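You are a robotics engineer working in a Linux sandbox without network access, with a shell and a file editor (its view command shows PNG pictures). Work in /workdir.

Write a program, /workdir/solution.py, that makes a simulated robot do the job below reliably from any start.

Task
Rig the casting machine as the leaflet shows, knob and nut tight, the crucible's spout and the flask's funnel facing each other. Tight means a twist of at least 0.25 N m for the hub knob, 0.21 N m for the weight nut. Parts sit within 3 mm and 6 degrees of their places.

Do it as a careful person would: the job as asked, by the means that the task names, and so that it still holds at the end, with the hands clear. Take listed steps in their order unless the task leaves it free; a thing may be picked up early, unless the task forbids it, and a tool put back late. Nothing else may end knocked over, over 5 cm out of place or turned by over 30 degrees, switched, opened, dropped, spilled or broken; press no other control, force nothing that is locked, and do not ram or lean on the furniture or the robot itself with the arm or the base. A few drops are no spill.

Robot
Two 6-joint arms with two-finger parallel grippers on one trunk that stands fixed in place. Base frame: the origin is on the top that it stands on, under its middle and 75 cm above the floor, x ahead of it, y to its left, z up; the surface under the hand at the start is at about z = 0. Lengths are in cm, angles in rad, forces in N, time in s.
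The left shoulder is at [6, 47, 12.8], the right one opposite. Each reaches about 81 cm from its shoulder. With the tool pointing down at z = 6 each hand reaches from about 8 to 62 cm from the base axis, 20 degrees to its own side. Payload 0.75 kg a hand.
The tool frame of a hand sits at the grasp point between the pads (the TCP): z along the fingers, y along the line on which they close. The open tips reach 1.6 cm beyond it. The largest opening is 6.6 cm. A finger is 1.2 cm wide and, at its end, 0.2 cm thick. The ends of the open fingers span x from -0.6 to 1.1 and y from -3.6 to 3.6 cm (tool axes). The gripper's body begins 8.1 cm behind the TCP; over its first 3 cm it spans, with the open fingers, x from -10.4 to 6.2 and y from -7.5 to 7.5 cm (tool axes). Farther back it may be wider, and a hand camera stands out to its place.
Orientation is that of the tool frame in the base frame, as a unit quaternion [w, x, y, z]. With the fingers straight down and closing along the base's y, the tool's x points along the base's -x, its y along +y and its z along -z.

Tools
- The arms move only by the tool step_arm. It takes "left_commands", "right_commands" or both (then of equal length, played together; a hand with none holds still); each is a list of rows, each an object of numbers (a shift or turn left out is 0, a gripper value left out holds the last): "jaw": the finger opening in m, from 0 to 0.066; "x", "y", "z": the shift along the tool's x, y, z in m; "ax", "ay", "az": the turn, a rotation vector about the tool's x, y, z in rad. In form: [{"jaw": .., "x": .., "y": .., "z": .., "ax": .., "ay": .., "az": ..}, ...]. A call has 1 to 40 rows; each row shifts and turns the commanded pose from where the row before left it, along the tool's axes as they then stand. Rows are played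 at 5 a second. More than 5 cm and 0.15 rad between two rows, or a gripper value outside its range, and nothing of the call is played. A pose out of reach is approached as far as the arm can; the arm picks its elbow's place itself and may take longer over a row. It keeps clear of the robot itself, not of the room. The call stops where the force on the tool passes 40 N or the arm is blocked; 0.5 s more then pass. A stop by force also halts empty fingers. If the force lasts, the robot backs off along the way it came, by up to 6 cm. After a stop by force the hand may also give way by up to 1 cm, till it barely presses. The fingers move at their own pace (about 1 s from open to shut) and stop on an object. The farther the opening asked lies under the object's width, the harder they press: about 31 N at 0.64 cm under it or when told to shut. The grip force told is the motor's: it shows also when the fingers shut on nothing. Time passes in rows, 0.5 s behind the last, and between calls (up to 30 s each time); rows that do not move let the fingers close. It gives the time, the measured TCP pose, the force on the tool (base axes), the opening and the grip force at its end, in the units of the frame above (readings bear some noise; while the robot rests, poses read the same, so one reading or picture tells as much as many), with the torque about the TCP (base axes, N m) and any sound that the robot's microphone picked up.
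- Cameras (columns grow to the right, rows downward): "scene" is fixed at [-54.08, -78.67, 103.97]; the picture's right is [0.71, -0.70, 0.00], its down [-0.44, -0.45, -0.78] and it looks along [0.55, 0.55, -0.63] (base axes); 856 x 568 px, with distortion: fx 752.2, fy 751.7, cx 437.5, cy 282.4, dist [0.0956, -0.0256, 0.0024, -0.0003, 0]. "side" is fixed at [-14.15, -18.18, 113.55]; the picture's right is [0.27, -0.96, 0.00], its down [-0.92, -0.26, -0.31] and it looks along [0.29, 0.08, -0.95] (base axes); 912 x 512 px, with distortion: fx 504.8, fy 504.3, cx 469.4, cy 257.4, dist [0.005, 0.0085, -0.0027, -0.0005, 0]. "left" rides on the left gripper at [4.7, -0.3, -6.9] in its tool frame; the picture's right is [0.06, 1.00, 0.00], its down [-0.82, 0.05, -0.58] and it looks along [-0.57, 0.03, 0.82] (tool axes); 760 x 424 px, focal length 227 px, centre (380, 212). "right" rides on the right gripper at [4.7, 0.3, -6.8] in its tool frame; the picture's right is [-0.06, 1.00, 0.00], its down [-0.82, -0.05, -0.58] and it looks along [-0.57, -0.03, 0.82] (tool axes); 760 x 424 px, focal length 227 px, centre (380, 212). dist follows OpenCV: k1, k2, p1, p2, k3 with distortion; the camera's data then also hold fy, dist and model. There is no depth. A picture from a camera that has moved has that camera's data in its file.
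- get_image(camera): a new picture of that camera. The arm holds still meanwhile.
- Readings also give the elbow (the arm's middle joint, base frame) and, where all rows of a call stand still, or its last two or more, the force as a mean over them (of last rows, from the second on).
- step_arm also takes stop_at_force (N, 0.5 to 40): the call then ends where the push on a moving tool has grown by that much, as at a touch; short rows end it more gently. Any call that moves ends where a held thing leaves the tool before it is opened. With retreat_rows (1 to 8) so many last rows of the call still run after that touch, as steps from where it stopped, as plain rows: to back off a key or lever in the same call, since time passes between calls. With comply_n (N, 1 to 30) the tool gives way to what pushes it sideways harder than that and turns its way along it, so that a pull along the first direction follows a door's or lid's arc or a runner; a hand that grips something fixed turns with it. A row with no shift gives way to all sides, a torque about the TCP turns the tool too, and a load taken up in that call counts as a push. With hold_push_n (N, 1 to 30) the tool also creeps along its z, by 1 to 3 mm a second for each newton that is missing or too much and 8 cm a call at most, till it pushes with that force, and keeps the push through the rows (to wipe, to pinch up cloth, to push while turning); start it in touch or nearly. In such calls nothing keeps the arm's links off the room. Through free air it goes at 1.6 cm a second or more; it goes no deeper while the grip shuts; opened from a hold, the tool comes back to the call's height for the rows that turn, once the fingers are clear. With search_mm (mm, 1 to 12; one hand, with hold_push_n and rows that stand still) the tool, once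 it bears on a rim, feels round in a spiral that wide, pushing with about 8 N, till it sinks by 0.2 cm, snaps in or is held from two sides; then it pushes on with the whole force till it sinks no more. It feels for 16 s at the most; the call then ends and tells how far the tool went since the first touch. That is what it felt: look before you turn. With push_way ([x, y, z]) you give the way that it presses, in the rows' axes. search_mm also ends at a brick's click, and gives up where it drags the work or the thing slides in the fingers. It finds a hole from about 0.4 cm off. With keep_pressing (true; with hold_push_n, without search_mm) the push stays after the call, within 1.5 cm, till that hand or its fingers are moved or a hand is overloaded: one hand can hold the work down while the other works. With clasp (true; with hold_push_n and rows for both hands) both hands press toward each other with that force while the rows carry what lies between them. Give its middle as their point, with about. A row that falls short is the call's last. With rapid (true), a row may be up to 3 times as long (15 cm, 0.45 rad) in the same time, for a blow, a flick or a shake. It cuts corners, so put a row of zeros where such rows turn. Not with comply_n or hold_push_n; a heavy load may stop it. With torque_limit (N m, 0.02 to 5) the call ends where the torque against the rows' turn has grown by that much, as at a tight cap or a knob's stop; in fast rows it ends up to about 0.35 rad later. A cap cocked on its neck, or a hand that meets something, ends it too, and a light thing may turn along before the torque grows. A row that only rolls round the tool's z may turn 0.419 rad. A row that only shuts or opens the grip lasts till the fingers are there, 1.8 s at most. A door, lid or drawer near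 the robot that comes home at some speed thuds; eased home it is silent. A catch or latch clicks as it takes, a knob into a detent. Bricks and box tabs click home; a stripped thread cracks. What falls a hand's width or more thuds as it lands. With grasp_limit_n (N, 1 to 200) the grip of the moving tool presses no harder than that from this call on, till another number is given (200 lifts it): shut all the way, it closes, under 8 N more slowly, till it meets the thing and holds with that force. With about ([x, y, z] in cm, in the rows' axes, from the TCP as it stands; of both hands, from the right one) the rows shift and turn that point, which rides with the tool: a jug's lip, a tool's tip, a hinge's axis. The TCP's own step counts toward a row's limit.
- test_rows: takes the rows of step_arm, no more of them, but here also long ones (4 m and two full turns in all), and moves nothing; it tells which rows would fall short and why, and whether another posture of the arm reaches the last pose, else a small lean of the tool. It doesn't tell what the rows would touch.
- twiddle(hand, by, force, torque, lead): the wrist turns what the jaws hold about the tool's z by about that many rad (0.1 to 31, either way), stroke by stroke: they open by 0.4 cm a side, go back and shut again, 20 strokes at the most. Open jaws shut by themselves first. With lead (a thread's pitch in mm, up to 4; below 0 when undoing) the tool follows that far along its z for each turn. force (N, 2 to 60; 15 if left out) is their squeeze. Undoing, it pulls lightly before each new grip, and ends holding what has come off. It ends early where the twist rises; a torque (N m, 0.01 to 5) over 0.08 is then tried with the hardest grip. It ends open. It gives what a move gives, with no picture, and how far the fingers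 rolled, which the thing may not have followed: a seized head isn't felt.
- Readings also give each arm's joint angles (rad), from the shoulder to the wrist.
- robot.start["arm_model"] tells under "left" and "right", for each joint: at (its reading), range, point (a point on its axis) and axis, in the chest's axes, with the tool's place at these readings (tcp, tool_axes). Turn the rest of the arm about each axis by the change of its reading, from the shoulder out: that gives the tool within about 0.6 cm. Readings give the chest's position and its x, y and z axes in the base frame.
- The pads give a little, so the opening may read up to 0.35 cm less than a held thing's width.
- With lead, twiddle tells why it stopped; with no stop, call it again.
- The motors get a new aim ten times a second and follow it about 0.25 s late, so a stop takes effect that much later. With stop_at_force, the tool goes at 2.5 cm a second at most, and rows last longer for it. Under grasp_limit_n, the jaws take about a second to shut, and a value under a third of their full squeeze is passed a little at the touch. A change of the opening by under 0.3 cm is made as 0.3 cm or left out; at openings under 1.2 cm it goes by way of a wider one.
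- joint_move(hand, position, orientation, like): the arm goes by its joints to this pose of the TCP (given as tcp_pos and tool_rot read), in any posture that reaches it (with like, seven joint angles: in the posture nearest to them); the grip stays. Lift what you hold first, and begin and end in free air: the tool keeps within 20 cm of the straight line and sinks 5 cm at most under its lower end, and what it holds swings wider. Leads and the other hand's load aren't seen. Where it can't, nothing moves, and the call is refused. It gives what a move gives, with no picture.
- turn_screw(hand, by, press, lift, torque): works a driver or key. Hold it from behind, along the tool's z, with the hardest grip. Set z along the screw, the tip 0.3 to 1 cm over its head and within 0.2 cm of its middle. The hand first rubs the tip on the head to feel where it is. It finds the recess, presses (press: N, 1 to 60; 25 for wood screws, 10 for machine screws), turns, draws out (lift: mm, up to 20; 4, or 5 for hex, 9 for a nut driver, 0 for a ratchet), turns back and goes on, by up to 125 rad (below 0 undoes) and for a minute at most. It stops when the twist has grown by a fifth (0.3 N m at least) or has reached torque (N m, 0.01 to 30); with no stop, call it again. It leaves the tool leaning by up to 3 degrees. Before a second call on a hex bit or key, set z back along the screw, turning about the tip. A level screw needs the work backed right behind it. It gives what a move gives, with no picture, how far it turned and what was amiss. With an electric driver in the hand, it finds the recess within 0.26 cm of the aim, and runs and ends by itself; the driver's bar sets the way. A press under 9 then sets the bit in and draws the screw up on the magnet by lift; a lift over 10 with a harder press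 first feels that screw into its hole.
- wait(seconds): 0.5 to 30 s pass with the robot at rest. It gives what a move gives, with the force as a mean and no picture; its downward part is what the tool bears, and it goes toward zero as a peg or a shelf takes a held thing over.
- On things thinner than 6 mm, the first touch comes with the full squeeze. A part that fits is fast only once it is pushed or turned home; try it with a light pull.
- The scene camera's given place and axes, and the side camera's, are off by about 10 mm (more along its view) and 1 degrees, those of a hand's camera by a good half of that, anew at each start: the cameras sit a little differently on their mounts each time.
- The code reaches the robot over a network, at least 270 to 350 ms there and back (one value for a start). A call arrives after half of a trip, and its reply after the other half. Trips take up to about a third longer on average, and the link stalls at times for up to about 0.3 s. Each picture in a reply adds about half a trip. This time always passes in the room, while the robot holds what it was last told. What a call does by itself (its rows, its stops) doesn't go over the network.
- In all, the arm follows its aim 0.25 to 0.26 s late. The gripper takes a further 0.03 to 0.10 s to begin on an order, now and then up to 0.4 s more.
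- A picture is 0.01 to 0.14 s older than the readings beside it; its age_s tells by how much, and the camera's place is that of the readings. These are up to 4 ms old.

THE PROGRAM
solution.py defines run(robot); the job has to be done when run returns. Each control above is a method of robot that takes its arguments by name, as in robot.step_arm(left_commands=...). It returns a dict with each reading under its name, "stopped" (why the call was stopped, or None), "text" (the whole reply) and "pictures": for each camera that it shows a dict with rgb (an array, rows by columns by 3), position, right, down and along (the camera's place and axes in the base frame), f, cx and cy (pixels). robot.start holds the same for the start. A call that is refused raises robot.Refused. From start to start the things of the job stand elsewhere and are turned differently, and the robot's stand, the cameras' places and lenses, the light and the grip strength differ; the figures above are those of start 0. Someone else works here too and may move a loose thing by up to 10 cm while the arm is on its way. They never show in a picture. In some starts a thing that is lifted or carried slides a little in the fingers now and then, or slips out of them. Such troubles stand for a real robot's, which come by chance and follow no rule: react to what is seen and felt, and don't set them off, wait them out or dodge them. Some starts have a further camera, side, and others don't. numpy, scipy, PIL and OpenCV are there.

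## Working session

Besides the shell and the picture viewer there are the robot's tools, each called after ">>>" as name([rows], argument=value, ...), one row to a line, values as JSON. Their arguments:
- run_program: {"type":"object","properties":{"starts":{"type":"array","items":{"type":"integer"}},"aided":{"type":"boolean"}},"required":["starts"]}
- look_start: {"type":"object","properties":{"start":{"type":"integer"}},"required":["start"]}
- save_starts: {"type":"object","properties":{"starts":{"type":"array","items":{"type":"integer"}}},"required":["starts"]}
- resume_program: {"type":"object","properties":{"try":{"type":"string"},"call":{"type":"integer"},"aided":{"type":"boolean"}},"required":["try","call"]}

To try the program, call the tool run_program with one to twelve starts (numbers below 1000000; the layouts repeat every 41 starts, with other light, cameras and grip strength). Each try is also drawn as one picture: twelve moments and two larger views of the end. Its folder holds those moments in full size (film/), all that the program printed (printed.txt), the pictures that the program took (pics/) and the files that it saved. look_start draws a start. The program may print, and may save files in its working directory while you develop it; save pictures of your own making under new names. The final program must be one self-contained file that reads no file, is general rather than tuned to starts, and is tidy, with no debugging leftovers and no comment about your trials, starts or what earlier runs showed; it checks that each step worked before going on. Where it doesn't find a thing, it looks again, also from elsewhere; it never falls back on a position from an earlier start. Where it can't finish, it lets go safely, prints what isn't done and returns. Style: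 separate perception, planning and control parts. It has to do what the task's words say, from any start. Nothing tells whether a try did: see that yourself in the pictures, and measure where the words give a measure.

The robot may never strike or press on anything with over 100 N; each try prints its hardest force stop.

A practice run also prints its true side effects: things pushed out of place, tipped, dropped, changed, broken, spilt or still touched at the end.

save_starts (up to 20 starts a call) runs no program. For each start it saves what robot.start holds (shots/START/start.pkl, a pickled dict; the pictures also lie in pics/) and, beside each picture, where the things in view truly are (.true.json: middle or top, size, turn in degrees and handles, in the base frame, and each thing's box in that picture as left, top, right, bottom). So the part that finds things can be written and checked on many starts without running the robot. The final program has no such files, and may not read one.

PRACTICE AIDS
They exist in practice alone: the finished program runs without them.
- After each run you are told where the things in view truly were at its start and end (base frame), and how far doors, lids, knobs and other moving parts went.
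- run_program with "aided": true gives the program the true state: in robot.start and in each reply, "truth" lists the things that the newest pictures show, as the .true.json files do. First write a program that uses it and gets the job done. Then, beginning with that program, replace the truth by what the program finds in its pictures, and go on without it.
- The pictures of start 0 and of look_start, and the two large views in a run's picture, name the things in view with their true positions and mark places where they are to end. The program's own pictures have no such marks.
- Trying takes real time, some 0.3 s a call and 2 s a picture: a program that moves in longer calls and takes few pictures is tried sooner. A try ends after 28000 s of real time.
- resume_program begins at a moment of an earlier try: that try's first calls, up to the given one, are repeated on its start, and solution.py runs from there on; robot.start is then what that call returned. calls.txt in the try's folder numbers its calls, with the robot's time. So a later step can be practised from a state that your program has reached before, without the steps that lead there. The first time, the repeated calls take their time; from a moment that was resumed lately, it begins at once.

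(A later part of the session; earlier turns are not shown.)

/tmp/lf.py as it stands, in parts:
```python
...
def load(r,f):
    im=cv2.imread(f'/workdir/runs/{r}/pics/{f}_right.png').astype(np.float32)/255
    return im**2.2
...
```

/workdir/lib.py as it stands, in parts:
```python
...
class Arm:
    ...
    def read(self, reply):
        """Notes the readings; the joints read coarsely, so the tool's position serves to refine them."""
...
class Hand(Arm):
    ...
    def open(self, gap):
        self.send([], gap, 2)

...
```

>>> run_program(starts=[202,203,204,205,206,207,208,209], aided=true)

```text
start 202: the program ran to its end; ended at 2147 s after 910 calls; force stops 0; side effects: none; picture: runs/060_start202/film.png
truly, at the start (base frame, cm): casting arm middle [25.0, 1.5, 3.7], turned -95.0 degrees; thick washer middle [48.5, 11.6, 0.4], turned -82.0 degrees; counterweight middle [31.6, 47.5, 0.7], turned 38.0 degrees; counterweight middle [34.0, 26.0, 1.6], turned 70.0 degrees; counterweight middle [54.9, 30.0, 0.7], turned 88.0 degrees; stop rod middle [46.3, 36.7, 6.0], turned -89.0 degrees; flask cradle middle [20.4, -31.1, 1.4], turned -112.0 degrees; plaster flask middle [41.4, -9.3, 2.5], turned 48.0 degrees; crucible carriage middle [4.7, -10.1, 0.9], turned 175.0 degrees; crucible middle [35.0, -34.6, 1.9], turned 134.0 degrees; hub knob middle [44.5, 19.0, 1.1], turned -159.0 degrees; weight nut middle [14.6, 23.3, 0.8], turned 158.0 degrees; flask chock middle [34.5, -18.0, 1.2], turned -90.0 degrees; arm rest middle [20.2, 3.2, 0.6], turned -96.0 degrees; stepped stick middle [37.0, -46.5, 8.0], turned -90.0 degrees; end knob middle [29.5, -46.5, 2.0], turned -90.0 degrees
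truly, at the end (base frame, cm): casting arm middle [37.5, 4.7, 9.9], turned -90.0 degrees; thick washer middle [37.5, 6.5, 7.8], turned -138.0 degrees; counterweight middle [37.5, 18.0, 8.1], turned 70.0 degrees; counterweight middle [37.5, 18.0, 10.9], turned 113.0 degrees; counterweight middle [37.5, 18.0, 9.5], turned -161.0 degrees; stop rod middle [33.9, 1.3, 5.8], turned -111.0 degrees; flask cradle middle [37.6, -7.6, 8.8], turned -90.0 degrees; plaster flask middle [37.6, -7.7, 11.0], turned -90.0 degrees; crucible carriage middle [37.6, -0.7, 8.3], turned -89.0 degrees; crucible middle [37.6, -1.4, 10.1], turned -90.0 degrees; hub knob middle [37.5, 6.5, 9.3], turned -119.0 degrees; weight nut middle [37.4, 18.0, 12.4], turned 81.0 degrees; stepped stick middle [37.0, -46.5, 8.0], turned -90.0 degrees; end knob middle [29.5, -46.5, 2.0], turned -90.0 degrees; stick board middle [33.5, -46.5, 1.0], turned -90.0 degrees; weight board middle [36.3, 33.0, 1.5], turned -89.0 degrees
The machine is rigged.
calls 910 cpu 91 MB 273

start 203: the program ran to its end; ended at 2324 s after 948 calls; force stops 0; side effects: none; picture: runs/060_start203/film.png
truly, at the start (base frame, cm): casting arm middle [23.0, 16.5, 4.9], turned -90.0 degrees; thick washer middle [29.4, 24.6, 0.4], turned 90.0 degrees; counterweight middle [44.2, 29.2, 0.7], turned 37.0 degrees; counterweight middle [6.4, 20.7, 0.7], turned -56.0 degrees; counterweight middle [50.1, 54.9, 0.7], turned 129.0 degrees; stop rod middle [45.5, 47.0, 6.0], turned -90.0 degrees; flask cradle middle [31.0, -23.5, 1.4], turned -17.0 degrees; plaster flask middle [35.9, 2.9, 2.5], turned 171.0 degrees; crucible carriage middle [46.0, 0.8, 0.9], turned -146.0 degrees; crucible middle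 [8.0, -15.9, 1.9], turned 121.0 degrees; hub knob middle [15.1, 26.4, 1.1], turned -175.0 degrees; weight nut middle [31.6, 31.9, 0.8], turned 66.0 degrees; flask chock middle [34.5, -8.0, 1.2], turned -90.0 degrees; arm rest middle [23.0, 16.5, 0.6], turned -90.0 degrees; casting machine leaflet middle [61.9, 16.5, 13.3], turned -90.0 degrees; weight board middle [35.5, 43.5, 1.5], turned -90.0 degrees
truly, at the end (base frame, cm): casting arm middle [37.5, 14.7, 9.9], turned -90.0 degrees; thick washer middle [37.5, 16.5, 7.8], turned -67.0 degrees; counterweight middle [37.5, 28.0, 9.5], turned -111.0 degrees; counterweight middle [37.5, 28.0, 10.9], turned 112.0 degrees; counterweight middle [37.6, 28.0, 8.1], turned 129.0 degrees; stop rod middle [33.9, 11.3, 5.8], turned 98.0 degrees; flask cradle middle [37.6, 2.3, 8.7], turned 90.0 degrees; plaster flask middle [37.6, 2.2, 11.0], turned -90.0 degrees; crucible carriage middle [37.6, 9.3, 8.3], turned 90.0 degrees; crucible middle [37.6, 8.5, 10.1], turned -91.0 degrees; hub knob middle [37.5, 16.5, 9.3], turned -77.0 degrees; weight nut middle [37.5, 28.0, 12.4], turned -168.0 degrees; stepped stick middle [37.0, -36.5, 8.0], turned -90.0 degrees; end knob middle [29.5, -36.5, 2.0], turned -90.0 degrees; weight board middle [35.5, 43.5, 1.5], turned -90.0 degrees; stick board middle [33.5, -36.5, 1.0], turned -90.0 degrees
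Trouble: the left arm was held up (stopped in row 7 (left hand): the held thing left the tool; the commanded pose is now the measured one)
Trouble: the stop rod does not show in the fingers
The machine is rigged.
calls 948 cpu 128 MB 281

start 204: the program ran to its end; ended at 2243 s after 952 calls; force stops 0; side effects: none; picture: runs/060_start204/film.png
truly, at the start (base frame, cm): casting arm middle [20.0, -8.4, 4.9], turned -84.0 degrees; thick washer middle [12.1, 12.7, 0.4], turned -52.0 degrees; counterweight middle [51.9, 36.7, 0.7], turned -28.0 degrees; counterweight middle [24.5, 43.1, 0.7], turned 140.0 degrees; counterweight middle [30.8, 28.6, 1.7], turned 64.0 degrees; stop rod middle [40.5, 32.0, 6.0], turned -90.0 degrees; flask cradle middle [29.4, -42.2, 1.4], turned -53.0 degrees; plaster flask middle [40.9, -14.6, 2.5], turned -173.0 degrees; crucible carriage middle [19.5, -30.4, 0.9], turned 130.0 degrees; crucible middle [40.3, -5.8, 1.9], turned 1.0 degrees; hub knob middle [40.8, 9.1, 1.1], turned -32.0 degrees; weight nut middle [31.8, 15.3, 0.8], turned 146.0 degrees; flask chock middle [29.5, -23.0, 1.2], turned -90.0 degrees; arm rest middle [20.0, -8.4, 0.6], turned -84.0 degrees; weight board middle [30.5, 28.5, 1.5], turned -90.0 degrees; casting machine leaflet middle [56.9, 1.5, 13.3], turned -90.0 degrees
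truly, at the end (base frame, cm): casting arm middle [32.5, -0.3, 9.9], turned -90.0 degrees; thick washer middle [32.5, 1.5, 7.8], turned 24.0 degrees; counterweight middle [32.5, 13.0, 9.5], turned -45.0 degrees; counterweight middle [32.5, 13.1, 10.9], turned 127.0 degrees; counterweight middle [32.5, 13.0, 8.1], turned 2.0 degrees; stop rod middle [28.9, -3.7, 5.8], turned -99.0 degrees; flask cradle middle [32.6, -12.7, 8.7], turned -90.0 degrees; plaster flask middle [32.6, -12.9, 11.0], turned -90.0 degrees; crucible carriage middle [32.6, -5.6, 8.3], turned -90.0 degrees; crucible middle [32.6, -6.3, 10.1], turned -90.0 degrees; hub knob middle [32.5, 1.5, 9.3], turned 72.0 degrees; weight nut middle [32.5, 13.0, 12.4], turned 100.0 degrees; stepped stick middle [32.0, -51.5, 8.0], turned -90.0 degrees; end knob middle [24.5, -51.5, 2.0], turned -90.0 degrees; stick board middle [28.5, -51.5, 1.0], turned -90.0 degrees; weight board middle [30.4, 28.5, 1.5], turned -90.0 degrees
The machine is rigged.
calls 952 cpu 97 MB 271

start 205: the program ran to its end; ended at 2269 s after 940 calls; force stops 0; side effects: none; picture: runs/060_start205/film.png
truly, at the start (base frame, cm): casting arm middle [30.5, -2.2, 4.9], turned -170.0 degrees; thick washer middle [45.6, 34.0, 1.4], turned 72.0 degrees; counterweight middle [30.8, 18.3, 0.7], turned -105.0 degrees; counterweight middle [13.7, 21.7, 0.7], turned -9.0 degrees; counterweight middle [38.4, 37.1, 1.7], turned 7.0 degrees; stop rod middle [44.2, 39.7, 6.0], turned -97.0 degrees; flask cradle middle [2.3, -12.3, 1.4], turned -60.0 degrees; plaster flask middle [27.4, -14.1, 2.5], turned -104.0 degrees; crucible carriage middle [46.3, -34.6, 0.9], turned 40.0 degrees; crucible middle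 [43.9, -16.0, 1.9], turned 21.0 degrees; hub knob middle [28.8, 30.5, 1.5], turned 110.0 degrees; weight nut middle [30.4, 10.9, 1.2], turned 88.0 degrees; flask chock middle [34.5, -18.0, 1.2], turned -90.0 degrees; arm rest middle [21.9, 5.7, 0.6], turned -82.0 degrees; weight board middle [33.8, 37.5, 1.5], turned -97.0 degrees; casting machine leaflet middle [61.4, -1.6, 13.3], turned -90.0 degrees
truly, at the end (base frame, cm): casting arm middle [37.5, 4.7, 9.9], turned -90.0 degrees; thick washer middle [37.5, 6.5, 7.8], turned -158.0 degrees; counterweight middle [37.5, 18.0, 10.9], turned -82.0 degrees; counterweight middle [37.5, 18.0, 9.5], turned 55.0 degrees; counterweight middle [37.4, 18.1, 8.1], turned 23.0 degrees; stop rod middle [33.9, 1.3, 5.8], turned -130.0 degrees; flask cradle middle [37.6, -7.6, 8.8], turned 90.0 degrees; plaster flask middle [37.6, -7.7, 11.0], turned -90.0 degrees; crucible carriage middle [37.5, -0.7, 8.3], turned -90.0 degrees; crucible middle [37.5, -1.3, 10.1], turned -89.0 degrees; hub knob middle [37.5, 6.5, 9.3], turned 0.0 degrees; weight nut middle [37.5, 18.0, 12.4], turned -66.0 degrees; stepped stick middle [37.0, -46.5, 8.0], turned -90.0 degrees; end knob middle [29.5, -46.5, 2.0], turned -90.0 degrees; stick board middle [33.5, -46.5, 1.0], turned -90.0 degrees; weight board middle [33.8, 37.5, 1.5], turned -97.0 degrees
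Trouble: the washer sticks on its way down
Trouble: the right arm was held up (stopped in row 25 (right hand): the held thing left the tool; the commanded pose is now the measured one)
The machine is rigged.
calls 940 cpu 102 MB 276

start 206: the program ran to its end; ended at 2435 s after 1036 calls; force stops 0; side effects: none; picture: runs/060_start206/film.png
truly, at the start (base frame, cm): casting arm middle [19.5, -11.1, 4.4], turned 63.0 degrees; thick washer middle [26.0, 35.2, 0.4], turned -73.0 degrees; counterweight middle [14.5, 22.8, 0.7], turned 4.0 degrees; counterweight middle [45.9, 21.1, 1.7], turned -7.0 degrees; counterweight middle [24.9, 18.1, 1.7], turned 104.0 degrees; stop rod middle [45.5, 27.0, 6.0], turned -90.0 degrees; flask cradle middle [23.0, -34.8, 1.4], turned -120.0 degrees; plaster flask middle [43.6, -23.1, 2.5], turned -138.0 degrees; crucible carriage middle [46.6, -32.4, 0.9], turned -70.0 degrees; crucible middle [45.6, -12.6, 1.9], turned -52.0 degrees; hub knob middle [32.4, 34.8, 1.1], turned -3.0 degrees; weight nut middle [41.4, 41.0, 0.8], turned -110.0 degrees; flask chock middle [34.5, -28.0, 1.2], turned -90.0 degrees; weight board middle [35.5, 23.5, 1.5], turned -90.0 degrees; arm rest middle [23.1, -11.1, 0.6], turned -102.0 degrees; stepped stick middle [37.0, -56.5, 8.0], turned -90.0 degrees
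truly, at the end (base frame, cm): casting arm middle [37.5, -5.3, 9.9], turned -90.0 degrees; thick washer middle [37.5, -3.5, 7.8], turned 81.0 degrees; counterweight middle [37.5, 8.1, 9.5], turned -167.0 degrees; counterweight middle [37.5, 8.1, 10.9], turned -157.0 degrees; counterweight middle [37.5, 8.1, 8.1], turned -38.0 degrees; stop rod middle [33.9, -8.7, 5.8], turned 4.0 degrees; flask cradle middle [37.5, -17.6, 8.7], turned -90.0 degrees; plaster flask middle [37.5, -17.8, 11.0], turned -90.0 degrees; crucible carriage middle [37.5, -10.6, 8.3], turned 90.0 degrees; crucible middle [37.5, -11.3, 10.1], turned -90.0 degrees; hub knob middle [37.5, -3.5, 9.3], turned 72.0 degrees; weight nut middle [37.6, 8.0, 12.4], turned 89.0 degrees; stepped stick middle [37.0, -56.5, 8.0], turned -90.0 degrees; end knob middle [29.5, -56.5, 2.0], turned -90.0 degrees; stick board middle [33.5, -56.5, 1.0], turned -90.0 degrees; flask chock middle [34.5, -28.0, 1.2], turned -90.0 degrees
Trouble: the right arm does not reach that far
The machine is rigged.
calls 1036 cpu 117 MB 312

start 207: the program ran to its end; ended at 2250 s after 934 calls; force stops 0; side effects: none; picture: runs/060_start207/film.png
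truly, at the start (base frame, cm): casting arm middle [11.4, 16.0, 3.7], turned 94.0 degrees; thick washer middle [49.0, 46.4, 0.4], turned 100.0 degrees; counterweight middle [27.7, 28.2, 0.7], turned 51.0 degrees; counterweight middle [23.9, 20.6, 0.7], turned 171.0 degrees; counterweight middle [19.8, 39.2, 1.7], turned -164.0 degrees; stop rod middle [40.5, 42.0, 6.0], turned -90.0 degrees; flask cradle middle [31.8, -3.4, 1.4], turned -123.0 degrees; plaster flask middle [26.8, -29.7, 2.5], turned -139.0 degrees; crucible carriage middle [9.2, -18.9, 0.9], turned 34.0 degrees; crucible middle [42.0, -21.8, 1.9], turned -82.0 degrees; hub knob middle [42.0, 21.1, 1.1], turned -110.0 degrees; weight nut middle [39.5, 27.7, 0.8], turned 51.0 degrees; flask chock middle [29.5, -13.0, 1.2], turned -90.0 degrees; casting machine leaflet middle [56.9, 11.5, 13.3], turned -90.0 degrees; weight board middle [30.5, 38.5, 1.5], turned -90.0 degrees; arm rest middle [15.8, 16.1, 0.6], turned -86.0 degrees
truly, at the end (base frame, cm): casting arm middle [32.5, 9.7, 9.9], turned -89.0 degrees; thick washer middle [32.5, 11.5, 7.8], turned 177.0 degrees; counterweight middle [32.5, 23.0, 8.1], turned -13.0 degrees; counterweight middle [32.4, 23.0, 10.9], turned -127.0 degrees; counterweight middle [32.4, 23.0, 9.5], turned 177.0 degrees; stop rod middle [28.9, 6.3, 5.8], turned -119.0 degrees; flask cradle middle [32.7, -2.6, 8.7], turned -89.0 degrees; plaster flask middle [32.7, -2.6, 11.0], turned -89.0 degrees; crucible carriage middle [32.6, 4.4, 8.3], turned -89.0 degrees; crucible middle [32.6, 3.7, 10.1], turned -89.0 degrees; hub knob middle [32.5, 11.5, 9.3], turned -13.0 degrees; weight nut middle [32.4, 23.0, 12.4], turned -62.0 degrees; stepped stick middle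 [32.0, -41.5, 8.0], turned -90.0 degrees; end knob middle [24.5, -41.5, 2.0], turned -90.0 degrees; stick board middle [28.5, -41.5, 1.0], turned -90.0 degrees; weight board middle [30.4, 38.5, 1.5], turned -90.0 degrees
Trouble: the left arm was held up (stopped in row 16 (left hand): the held thing left the tool; the commanded pose is now the measured one)
The machine is rigged.
calls 934 cpu 108 MB 276

start 208: the program ran to its end; ended at 2090 s after 907 calls; force stops 0; side effects: none; picture: runs/060_start208/film.png
truly, at the start (base frame, cm): casting arm middle [23.5, -11.2, 4.3], turned 96.0 degrees; thick washer middle [45.4, 8.2, 0.4], turned 155.0 degrees; counterweight middle [15.9, 29.1, 0.7], turned 102.0 degrees; counterweight middle [53.7, 21.5, 0.7], turned 81.0 degrees; counterweight middle [33.2, 11.0, 0.7], turned -56.0 degrees; stop rod middle [46.5, 26.7, 6.0], turned -93.0 degrees; flask cradle middle [35.2, -40.4, 1.4], turned -20.0 degrees; plaster flask middle [44.1, -23.3, 2.5], turned -73.0 degrees; crucible carriage middle [13.0, -31.6, 0.9], turned -89.0 degrees; crucible middle [43.4, -10.5, 1.9], turned -180.0 degrees; hub knob middle [44.6, 36.7, 1.1], turned 81.0 degrees; weight nut middle [23.6, 12.3, 0.8], turned 36.0 degrees; arm rest middle [26.8, -5.6, 0.6], turned -69.0 degrees; weight board middle [36.3, 23.7, 1.5], turned -93.0 degrees; flask chock middle [34.5, -28.0, 1.2], turned -90.0 degrees; casting machine leaflet middle [61.9, -5.0, 13.3], turned -91.0 degrees
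truly, at the end (base frame, cm): casting arm middle [37.5, -5.3, 9.9], turned -90.0 degrees; thick washer middle [37.5, -3.5, 7.8], turned 174.0 degrees; counterweight middle [37.5, 8.0, 8.1], turned 7.0 degrees; counterweight middle [37.6, 8.0, 10.9], turned 143.0 degrees; counterweight middle [37.5, 8.0, 9.5], turned -159.0 degrees; stop rod middle [33.9, -8.7, 5.8], turned -8.0 degrees; flask cradle middle [37.6, -17.7, 8.7], turned -89.0 degrees; plaster flask middle [37.6, -17.7, 11.0], turned -89.0 degrees; crucible carriage middle [37.6, -10.6, 8.3], turned 90.0 degrees; crucible middle [37.6, -11.3, 10.1], turned -89.0 degrees; hub knob middle [37.5, -3.5, 9.3], turned -73.0 degrees; weight nut middle [37.5, 8.0, 12.4], turned -123.0 degrees; stepped stick middle [37.0, -56.5, 8.0], turned -90.0 degrees; end knob middle [29.5, -56.5, 2.0], turned -90.0 degrees; stick board middle [33.5, -56.5, 1.0], turned -90.0 degrees; flask chock middle [34.5, -28.0, 1.2], turned -90.0 degrees
Trouble: the right arm has no free way
The machine is rigged.
calls 907 cpu 103 MB 288

start 209: the program ran to its end; ended at 2039 s after 857 calls; force stops 0; side effects: none; picture: runs/060_start209/film.png
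truly, at the start (base frame, cm): casting arm middle [17.6, -4.1, 4.9], turned -73.0 degrees; thick washer middle [41.4, 5.0, 0.4], turned -89.0 degrees; counterweight middle [40.1, 12.7, 0.7], turned 25.0 degrees; counterweight middle [8.7, 31.9, 0.7], turned -91.0 degrees; counterweight middle [36.4, 44.6, 0.7], turned -136.0 degrees; stop rod middle [40.5, 32.0, 6.0], turned -90.0 degrees; flask cradle middle [30.9, -41.9, 1.4], turned 81.0 degrees; plaster flask middle [40.1, -11.2, 2.5], turned 0.0 degrees; crucible carriage middle [19.4, -28.3, 0.9], turned 94.0 degrees; crucible middle [38.0, -21.6, 1.9], turned 32.0 degrees; hub knob middle [36.3, 26.4, 2.1], turned -170.0 degrees; weight nut middle [19.6, 29.9, 1.8], turned 177.0 degrees; flask chock middle [29.5, -23.0, 1.2], turned -90.0 degrees; weight board middle [30.5, 28.5, 1.5], turned -90.0 degrees; stepped stick middle [32.0, -51.5, 8.0], turned -90.0 degrees; casting machine leaflet middle [56.1, -4.0, 13.3], turned -91.0 degrees
truly, at the end (base frame, cm): casting arm middle [32.5, -0.3, 9.9], turned -90.0 degrees; thick washer middle [32.6, 1.5, 7.8], turned -22.0 degrees; counterweight middle [32.5, 13.0, 9.5], turned -111.0 degrees; counterweight middle [32.4, 13.0, 10.9], turned 79.0 degrees; counterweight middle [32.5, 13.0, 8.1], turned -95.0 degrees; stop rod middle [28.9, -3.7, 5.8], turned -127.0 degrees; flask cradle middle [32.6, -12.6, 8.7], turned 91.0 degrees; plaster flask middle [32.6, -12.7, 11.0], turned -89.0 degrees; crucible carriage middle [32.6, -5.6, 8.3], turned -89.0 degrees; crucible middle [32.6, -6.3, 10.1], turned -89.0 degrees; hub knob middle [32.5, 1.5, 9.3], turned -62.0 degrees; weight nut middle [32.4, 13.0, 12.4], turned -151.0 degrees; stepped stick middle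 [32.0, -51.5, 8.0], turned -90.0 degrees; end knob middle [24.5, -51.5, 2.0], turned -90.0 degrees; stick board middle [28.5, -51.5, 1.0], turned -90.0 degrees; weight board middle [30.4, 28.5, 1.5], turned -90.0 degrees
The machine is rigged.
calls 857 cpu 90 MB 296
```

```bash
cd /workdir; cat > peaks.py <<'E'
import pickle, numpy as np, glob, re, os, sys
for d in sorted(glob.glob('runs/%s_start*'%sys.argv[1])):
    log=open(d+'/log.txt').read().split('\n'); marks=[(int(m[1]),l) for l in log for m in [re.match(r'\[(\d+)\]',l)] if m]
    f=open(d+'/record.pkl','rb'); pickle.load(f); n=0; out=[]
    while True:
        try: name,kw,r=pickle.load(f)
        except Exception: break
        n+=1
        if name!='step_arm' or 'refused' in r: continue
        side='left' if 'left_commands' in kw else 'right'
        F=np.array(r[side+'_contact_force'])
        step=[l for k,l in marks if k<n and '=====' in l]; last=[l for k,l in marks if k<=n]
        out.append((round(float(np.linalg.norm(F)),1),n,(step[-1].split('=====')[1].split(':')[0].strip() if step else ''),last[-1].split()[1] if last else ''))
    print(d[-8:],sorted(out)[::-1][:2])
E
./py peaks.py 060; grep -h -E "set down, tipped 0.[1-9]|tipped 0.0[1-9]|room at place \[ ?-?0\.[0-7]|askew" runs/060_*/log.txt | head; for x in "208 free" "206 reach" "203 rod.does"; do set -- $x; echo "== $1"; grep -m1 -B7 -A6 -E "TROUBLE.*$2" runs/060_start$1/log.txt | cut -c1-230; done; echo == 205; grep -m1 -B200 -A8 "TROUBLE.*sticks" runs/060_start205/log.txt | grep -v -E "wobble|steer|machine|press" | tail -40 | cut -c1-200
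```

```text
start202 [(11.4, 466, 'weight', 'press'), (10.2, 587, 'weight nut', 'twist')]
start203 [(12.7, 70, 'casting arm', 'press'), (11.6, 446, 'weight', 'press')]
start204 [(13.5, 624, 'weight nut', 'twist'), (13.3, 51, 'casting arm', 'press')]
start205 [(17.8, 167, 'washer', 'wobble'), (17.1, 172, 'washer', 'press')]
start206 [(12.9, 106, 'casting arm', 'press'), (12.5, 98, 'casting arm', 'press')]
start207 [(12.1, 248, 'hub knob', 'press'), (11.9, 443, 'weight', 'press')]
start208 [(14.2, 552, 'weight nut', 'press'), (11.4, 432, 'weight', 'press')]
start209 [(13.0, 396, 'weight', 'press'), (10.2, 543, 'weight nut', 'regrip')]
== 208
[776]   turn [21, -2, -9, -5, -6, -7, -5, -6, -5, -4, -4, -4, -4, -4, -4, -4, -5, -3, -1, -4, -3, -6, -6, -5]
[778]   loose crucible sup 0.80 cov 1.00 n 404 [ 0.2  0.1 -0.1  0.   0.1 -0.1]
[778]   turn [22, -3, -7, -7, -7, -12, -3, 0, -5, -6, -6, -5, -6, -5, -6, -6, -6, -4, -4, -6, -5, -7, -5, -4]
[779] at grasp [ 0.2  0.7  1.9 -0.1  0.1 -0.4] gap 6.10/0 F [0.7 0.4 0.9] Tz 0.00 j5 0.79
[780] closed gap 4.69/12 F [-0.5 -0.5  1.6] Tz -0.06 j5 0.79
[782]   held sup 0.71 n 392 [-0.7  0.  -1.4 -0.1 -0.5 -0.1] moved 0.73 n 393 [-0.4 -0.1 -1.6  0.  -0.1 -0.1]
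[782] route inf None [ 37.96 -10.31  16.24]
[782] TROUBLE the right arm has no free way ['gap 6.57/0 F [-0.1 -0.2 -1. ] Tz 0.03 j5 0.01', 'gap 4.69/13 F [ 0.1  0.  -1.9] Tz 0.01 j5 0.79']
[784] route 0.78 32 [ 47.26 -33.75   6.14]
[786]   held sup 0.76 n 393 [ 0.3 -0.1 -0.1  0.1  0.3 -0. ] moved 0.76 n 393 [ 0.4 -0.1 -0.2  0.1  0.4 -0. ]
[786] set down, tipped 0.00 [0.8 0.8]
[788]   press 0.40 behind -0.10 [-0.7  0.4 -5.   0.   0.1 -0.1] gap 4.69/13 F [ 0.3  0.1 -0.1] Tz -0.02 j5 2.70
[789]   press 0.80 behind 0.00 [-1.4  0.4 -8.  -0.   0.  -0. ] gap 4.69/13 F [0.5 0.  0. ] Tz 0.01 j5 2.70
[790]   press 1.20 behind 0.22 [-0.6  0.5 -9.8  0.2 -0.3 -0.4] gap 4.63/15 F [-0.2 -1.1  6.2] Tz 0.01 j5 2.70
== 206
[81]   press 2.00 behind 0.43 [ -0.6   0.2 -15.7   0.3  -0.4   0.1] gap 3.59/22 F [1.8 1.  3.1] Tz 0.11 j5 2.56
[82]   held sup 0.24 n 307 [ 0.   0.4 -0.2  0.6  0.7  0.5] moved 0.80 n 295 [-0.3  0.1 -3.   1.9  6.2 -0. ]
[82]   machine 0.73 [(135, 0.66)] [-0.1  0.5  0.1 -0.1 -0.2 -0. ] 
[82] lowered [ 0.1  0.1 16.4  6.   1.6 -0.9] gap 3.59/22 F [1.8 1.  3.1] Tz 0.11 j5 2.56
[83]   wobble 0.08 [ 0.6 -0.6 -2.8 -0.7 -1.8  0.3] gap 3.59/22 F [-3.2 -6.4 -3.9] Tz -0.03 j5 2.56
[84]   held sup 0.27 n 297 [ 0.1  0.1 -0.3  0.4  1.1 -0. ] moved 0.76 n 289 [-0.6 -0.1 -2.7  1.7  5.4 -0.5]
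[84]   machine 0.73 [(118, 0.63)] [ 0.2 -0.1  0.2 -0.1 -0.1 -0. ] 
[84] TROUBLE the right arm does not reach that far ['gap 6.59/0 F [-0.2 -0.5 -1.6] Tz 0.02 j5 0.10', 'gap 3.59/22 F [-3.2 -6.4 -3.9] Tz -0.03 j5 2.56']
[87] ===== casting arm : casting arm cost 0.0 (1, 0, 12) 0.0 None [37.35 -3.75  7.82] tilt 0.08
[87] route 0.00 34 [37.31 -7.12 16.88]
[89]   loose casting arm sup 0.66 cov 0.99 n 340 [ 0.7  0.5  1.1  1.1 -7.7 -2.9]
[91]   loose casting arm sup 0.66 cov 1.00 n 329 [-0.2  0.3 -1.   0.4  1.8  0.3]
[92] at grasp [ 0.3 -0.9 -0.2 -0.3  0.  -0.1] gap 4.77/0 F [-0.2  0.4  1.1] Tz 0.02 j5 -0.52
[93] closed gap 3.63/22 F [-0.6 -0.3  3.3] Tz 0.03 j5 -0.52
== 203
[877] ===== stop rod : stop rod cost 0.4 (0, 0, 0) 1.0471975511965976 None [45.55 47.01  0.93] tilt 0.00
[877] route 0.00 19 [45.86 46.93 18.63]
[879]   loose stop rod sup 0.71 cov 1.00 n 72 [-0.5 -0.3 -0.5  0.  -0.3 -0. ]
[881]   loose stop rod sup 0.65 cov 1.00 n 101 [-0.2  0.1  0.4  0.1  0.   0.1]
[882] at grasp [ 0.1 -0.3  1.6 -0.2 -0.3 -0. ] gap 2.60/0 F [0.2 0.3 0.6] Tz -0.06 j5 -0.15
[883] closed gap 1.26/33 F [0.3 0.4 2.3] Tz -0.02 j5 -0.15
[885]   held sup 0.30 n 101 [ 3.7 -0.4  0.2  0.5  1.5 -0.1] moved 0.56 n 46 [-21.5  -0.1   8.5   0.1 -16.    0.3]
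[885] TROUBLE the stop rod does not show in the fingers ['gap 1.26/33 F [ 0.3  0.5 -1.6] Tz -0.06 j5 -0.14', 'gap 6.60/0 F [-1.6  0.  -1.5] Tz 0.00 j5 0.10']
[887] route 0.00 5 [55.37 54.   12.06]
[889]   held sup 0.39 n 101 [ 3.1  0.4  0.5 -0.1  1.1  0. ] moved 0.72 n 91 [ 1.4  0.4 10.1 -0.2  0.6  0. ]
[889] set down, tipped 0.00 [0.8 0.8]
[891]   press 0.40 behind 0.13 [ 0.3  0.2 -2.7  0.  -0.1  0. ] gap 1.26/33 F [0.1 0.2 0.4] Tz 0.03 j5 -0.13
[892]   press 0.80 behind 0.09 [ 0.3 -0.5 -7.1 -0.   0.1 -0. ] gap 1.26/33 F [0.4 0.4 0.7] Tz -0.02 j5 -0.13
[893]   press 1.20 behind 0.30 [ 2.2 -0.2 -9.   0.1 -0.4 -0.1] gap 1.26/33 F [1.8 0.6 8.5] Tz -0.02 j5 -0.13
== 205
[97] placed casting arm [-0.3  0.4  2.1  4.   0.7  0.1] ('truth', [37.5, 4.5, 10.0], -90.0, 4)
[97] ===== washer : washer cost 3.3 (0, 2, 22) 3.665191429188092 None [45.25 33.99  0.91] tilt 0.05
[97] route 0.00 31 [46.95 32.54 10.06]
[99]   loose washer sup 0.90 cov 0.91 n 102 [-0.5 -0.3  0.2 -1.  -1.8 -0. ]
[101]   loose washer sup 0.79 cov 0.88 n 127 [ 0.4  0.2  0.3 -1.6 -1.5 -0.1]
[102] at grasp [-0.2  0.3 -0.8  0.2 -0.1  0.1] gap 4.18/0 F [ 0.1 -0.2  0.9] Tz -0.02 j5 -0.27
[103] closed gap 2.67/33 F [-0.2 -0.2  1.7] Tz -0.02 j5 -0.27
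[105]   held sup 0.68 n 104 [ 0.3  0.2  0.5 -0.3  2.1 -0.1] moved 0.71 n 105 [ 2.   0.1 -1.6 -0.5  5.4 -0.3]
[105] route 0.45 35 [37.05  7.11 14.4 ]
[107]   held sup 0.59 n 102 [ 0.  -0.3 -0.3 -0.1 -0.2 -0. ] moved 0.61 n 108 [ 1.5 -0.5 -2.6  0.2 -3.5  0.3]
[107] room at place [0.8]
[109]   held sup 0.54 n 104 [ 0.2 -0.2 -0.1 -0.1  0.  -0. ] moved 0.63 n 107 [ 2.7 -0.3 -3.   0.6  6.7  0.1]
[109] hover [-0.9 -1.9 -4.2 -0.2  0.  -0. ] gap 2.67/33 F [ 0.2 -0.1  0.5] Tz -0.02 j5 2.34
[111]   held sup 0.55 n 104 [ 0.1 -0.  -0.2 -0.1 -0.  -0. ] moved 0.64 n 107 [ 2.6 -0.2 -3.   0.6  6.9  0.2]
[111] hover [ 1.3  0.1  0.8 -0.3 -0.1 -0. ] gap 2.67/33 F [-0.1  0.2  0.2] Tz -0.03 j5 2.34
[135]   held sup 0.59 n 105 [ 0.2  0.1 -0.1 -0.  -0.1  0. ] moved 0.69 n 107 [ 2.3 -0.1 -2.6  0.9  6.2  0.3]
[135] entered [-0.6  1.  -3.9  1.7  0.1 -0.1] gap 2.67/33 F [-0.9  1.  -0.4] Tz -0.04 j5 2.35
[141]   held sup 0.56 n 90 [-0.1  0.  -0.1 -0.   0.1 -0. ] moved 0.62 n 95 [ 1.  -0.1 -1.8  0.3 -2.8  0.1]
[141] lowered [ 0.7 -0.1  3.3 -0.4 -0.  -0.3] gap 2.67/33 F [-4.   5.9 11. ] Tz -0.02 j5 2.32
[154]   held sup 0.62 n 91 [-0.   0.   0.   0.   0.2  0. ] moved 0.63 n 96 [ 1.2 -0.2 -1.6  0.5 -2.6  0.2]
[156]   held sup 0.62 n 90 [-0.  -0.   0.  -0.   0.2 -0. ] moved 0.65 n 94 [ 2.5 -0.2 -2.7  0.7  7.1  0.2]
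[156] lowered [ 0.9 -0.1  3.3 -0.3  0.5 -0.4] gap 2.67/33 F [-4.2  5.8  9.9] Tz -0.03 j5 2.32
[169]   held sup 0.62 n 90 [ 0.   0.  -0.   0.   0.1  0. ] moved 0.61 n 95 [ 1.2 -0.1 -1.6  0.5 -2.9  0.2]
[173]   held sup 0.60 n 88 [-0.  -0.  -0.   0.   0.1  0. ] moved 0.63 n 93 [ 2.4 -0.2 -2.8  0.7  6.5  0.2]
[173] lowered [ 0.9 -0.1  3.3 -0.3 -0.1 -0.2] gap 2.67/32 F [-6.6  8.3 13.3] Tz -0.04 j5 2.33
[186]   held sup 0.62 n 91 [ 0.   0.  -0.1  0.   0.   0. ] moved 0.60 n 93 [ 1.9 -0.  -1.7  0.   8.2 -0. ]
[188]   held sup 0.60 n 91 [ 0.  -0.1 -0.   0.   0.1  0. ] moved 0.63 n 94 [ 2.3 -0.2 -2.6  1.   6.1  0.3]
[188] lowered [ 0.9 -0.2  3.2 -0.   0.3 -0.6] gap 2.67/33 F [-3.8  5.   9.7] Tz -0.04 j5 2.33
[201]   held sup 0.59 n 90 [-0.   0.1 -0.1 -0.   0.1 -0. ] moved 0.60 n 90 [ 1.  -0.1 -0.8  0.2  4.8  0.1]
[204]   held sup 0.61 n 90 [ 0.  -0.1 -0.   0.   0.1  0. ] moved 0.64 n 94 [ 2.2 -0.3 -2.5  1.1  5.4  0.3]
[204] lowered [ 0.9 -0.3  3.3 -0.1  0.1 -0.5] gap 2.67/32 F [-4.5  6.2 11.5] Tz -0.03 j5 2.33
[204] TROUBLE the washer sticks on its way down ['gap 2.67/32 F [-4.5  6.2 11.5] Tz -0.03 j5 2.33', 'gap 6.59/0 F [ 0.1  0.3 -0.5] Tz -0.06 j5 0.15']
[208] ===== washer : washer cost 0.0 (0, 0, 10) -2.6292741452323054 None [37.09  6.47  8.  ] tilt 0.01
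[208] route 0.00 32 [37.13  6.1  17.3 ]
[210]   loose washer sup 0.76 cov 1.00 n 84 [-1.3 -0.7 -6.1  0.2 -0.  -3.1]
[212]   loose washer sup 0.62 cov 1.00 n 107 [-0.2  0.   0.5 -0.2 -0.   0. ]
[213] at grasp [-0.9  0.8  1.3 -0.4  0.1  0.1] gap 4.18/0 F [ 0.4 -0.2  0.7] Tz -0.03 j5 -0.74
[214] closed gap 2.69/33 F [ 1.2 -0.3  0.9] Tz -0.03 j5 -0.74
[215]   held sup 0.55 n 84 [ 0.1 -0.3 -1.3 -0.2 -0.8 -0.1] moved 0.60 n 93 [ 2.3 -0.4 -4.3  0.6  4.2 -0.4]
[216]   held sup 0.56 n 85 [ 0.  -0.  -0.1 -0.   0.   0. ] moved 0.61 n 94 [ 2.2 -0.1 -3.   0.9  5.  -0.1]
```

```bash
cd /workdir && ls && cat build.py
```

```text
alltruth.py
ask
build.py
cal0.py
cal1.py
cal2.py
cal3.py
crop.py
dbg.py
dev.py
dims.py
final_v1.py
final_v2.py
hm.py
jl.py
lagplot.py
lg.sh
lib.py
lint.py
mont.py
multifit.py
near.py
off.py
offdet.py
offplan.py
offscene.py
old
parts0.py
peaks.py
pics
pv.py
py
replay.py
runs
shots
sm.sh
solution.py
src
srv.py
start0
sub.py
tr.py
x3.py
x4.py
x5.py
x6.py
x7.py
x_dev.py
x_fold.py
x_leaf.py
x_ledge.py
x_log.py
x_make.py
x_rod.py
x_skew.py
x_tight.py
xl.py
import sys,glob,re,ast
src=''.join(open(f).read() for f in sorted(glob.glob('/workdir/src/*.py')))
open('/workdir/lib.py','w').write(src+'\nD=mmdeg=state=TRUTH=lambda *a: None\n')
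if sys.argv[1:]==['--final']:
    src=''.join(l for l in src.splitlines(True) if not re.match(r'\s*D\(',l)).replace('def main(robot):','def run(robot):')
    tree=ast.parse(src)
    assert not re.search(r'\b(D|mmdeg|state|TRUTH)\(',src)
else:
    for f in sys.argv[1:]: src+='\n\n'+open(f).read()
open('/workdir/solution.py','w').write(src)
```

```bash
cd /workdir && python3 build.py --final && python3 lint.py; cp solution.py final_v3.py; rm -rf old/src_v3; cp -r src old/src_v3; wc solution.py; grep -n -i -E "start [0-9]|trial|run 0|debug|TODO|open\(" solution.py | head
```

```text
never read: ['run']
lines 2646 over 120: 59 over 130: 0 max 130
  2646  16184 133683 solution.py
1070:    trials = []
1073:        trials.append(slide(shots[:3], shape, pose([x, y, max(0.6 - shape.lowest(rotation), z - 1.2)], rotation), shifts, others))
1075:    for guess, _ in sorted(trials, key=lambda trial: -trial[1])[:5]:
1340:    trials = [slide([view], shape, guess, lattice((1.2, 0.1, 1.2), 0.08), others, min(steady.count / 2, 60)) for guess in swings]
1342:                 for guess, _ in sorted(trials, key=lambda trial: -trial[1])[:3]), key=evidence)
2134:    def open(self, gap):
2230:        self.open(max(grip.opening, self.gap + 0.8))
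2367:        self.open(grip.opening + 0.3)
```

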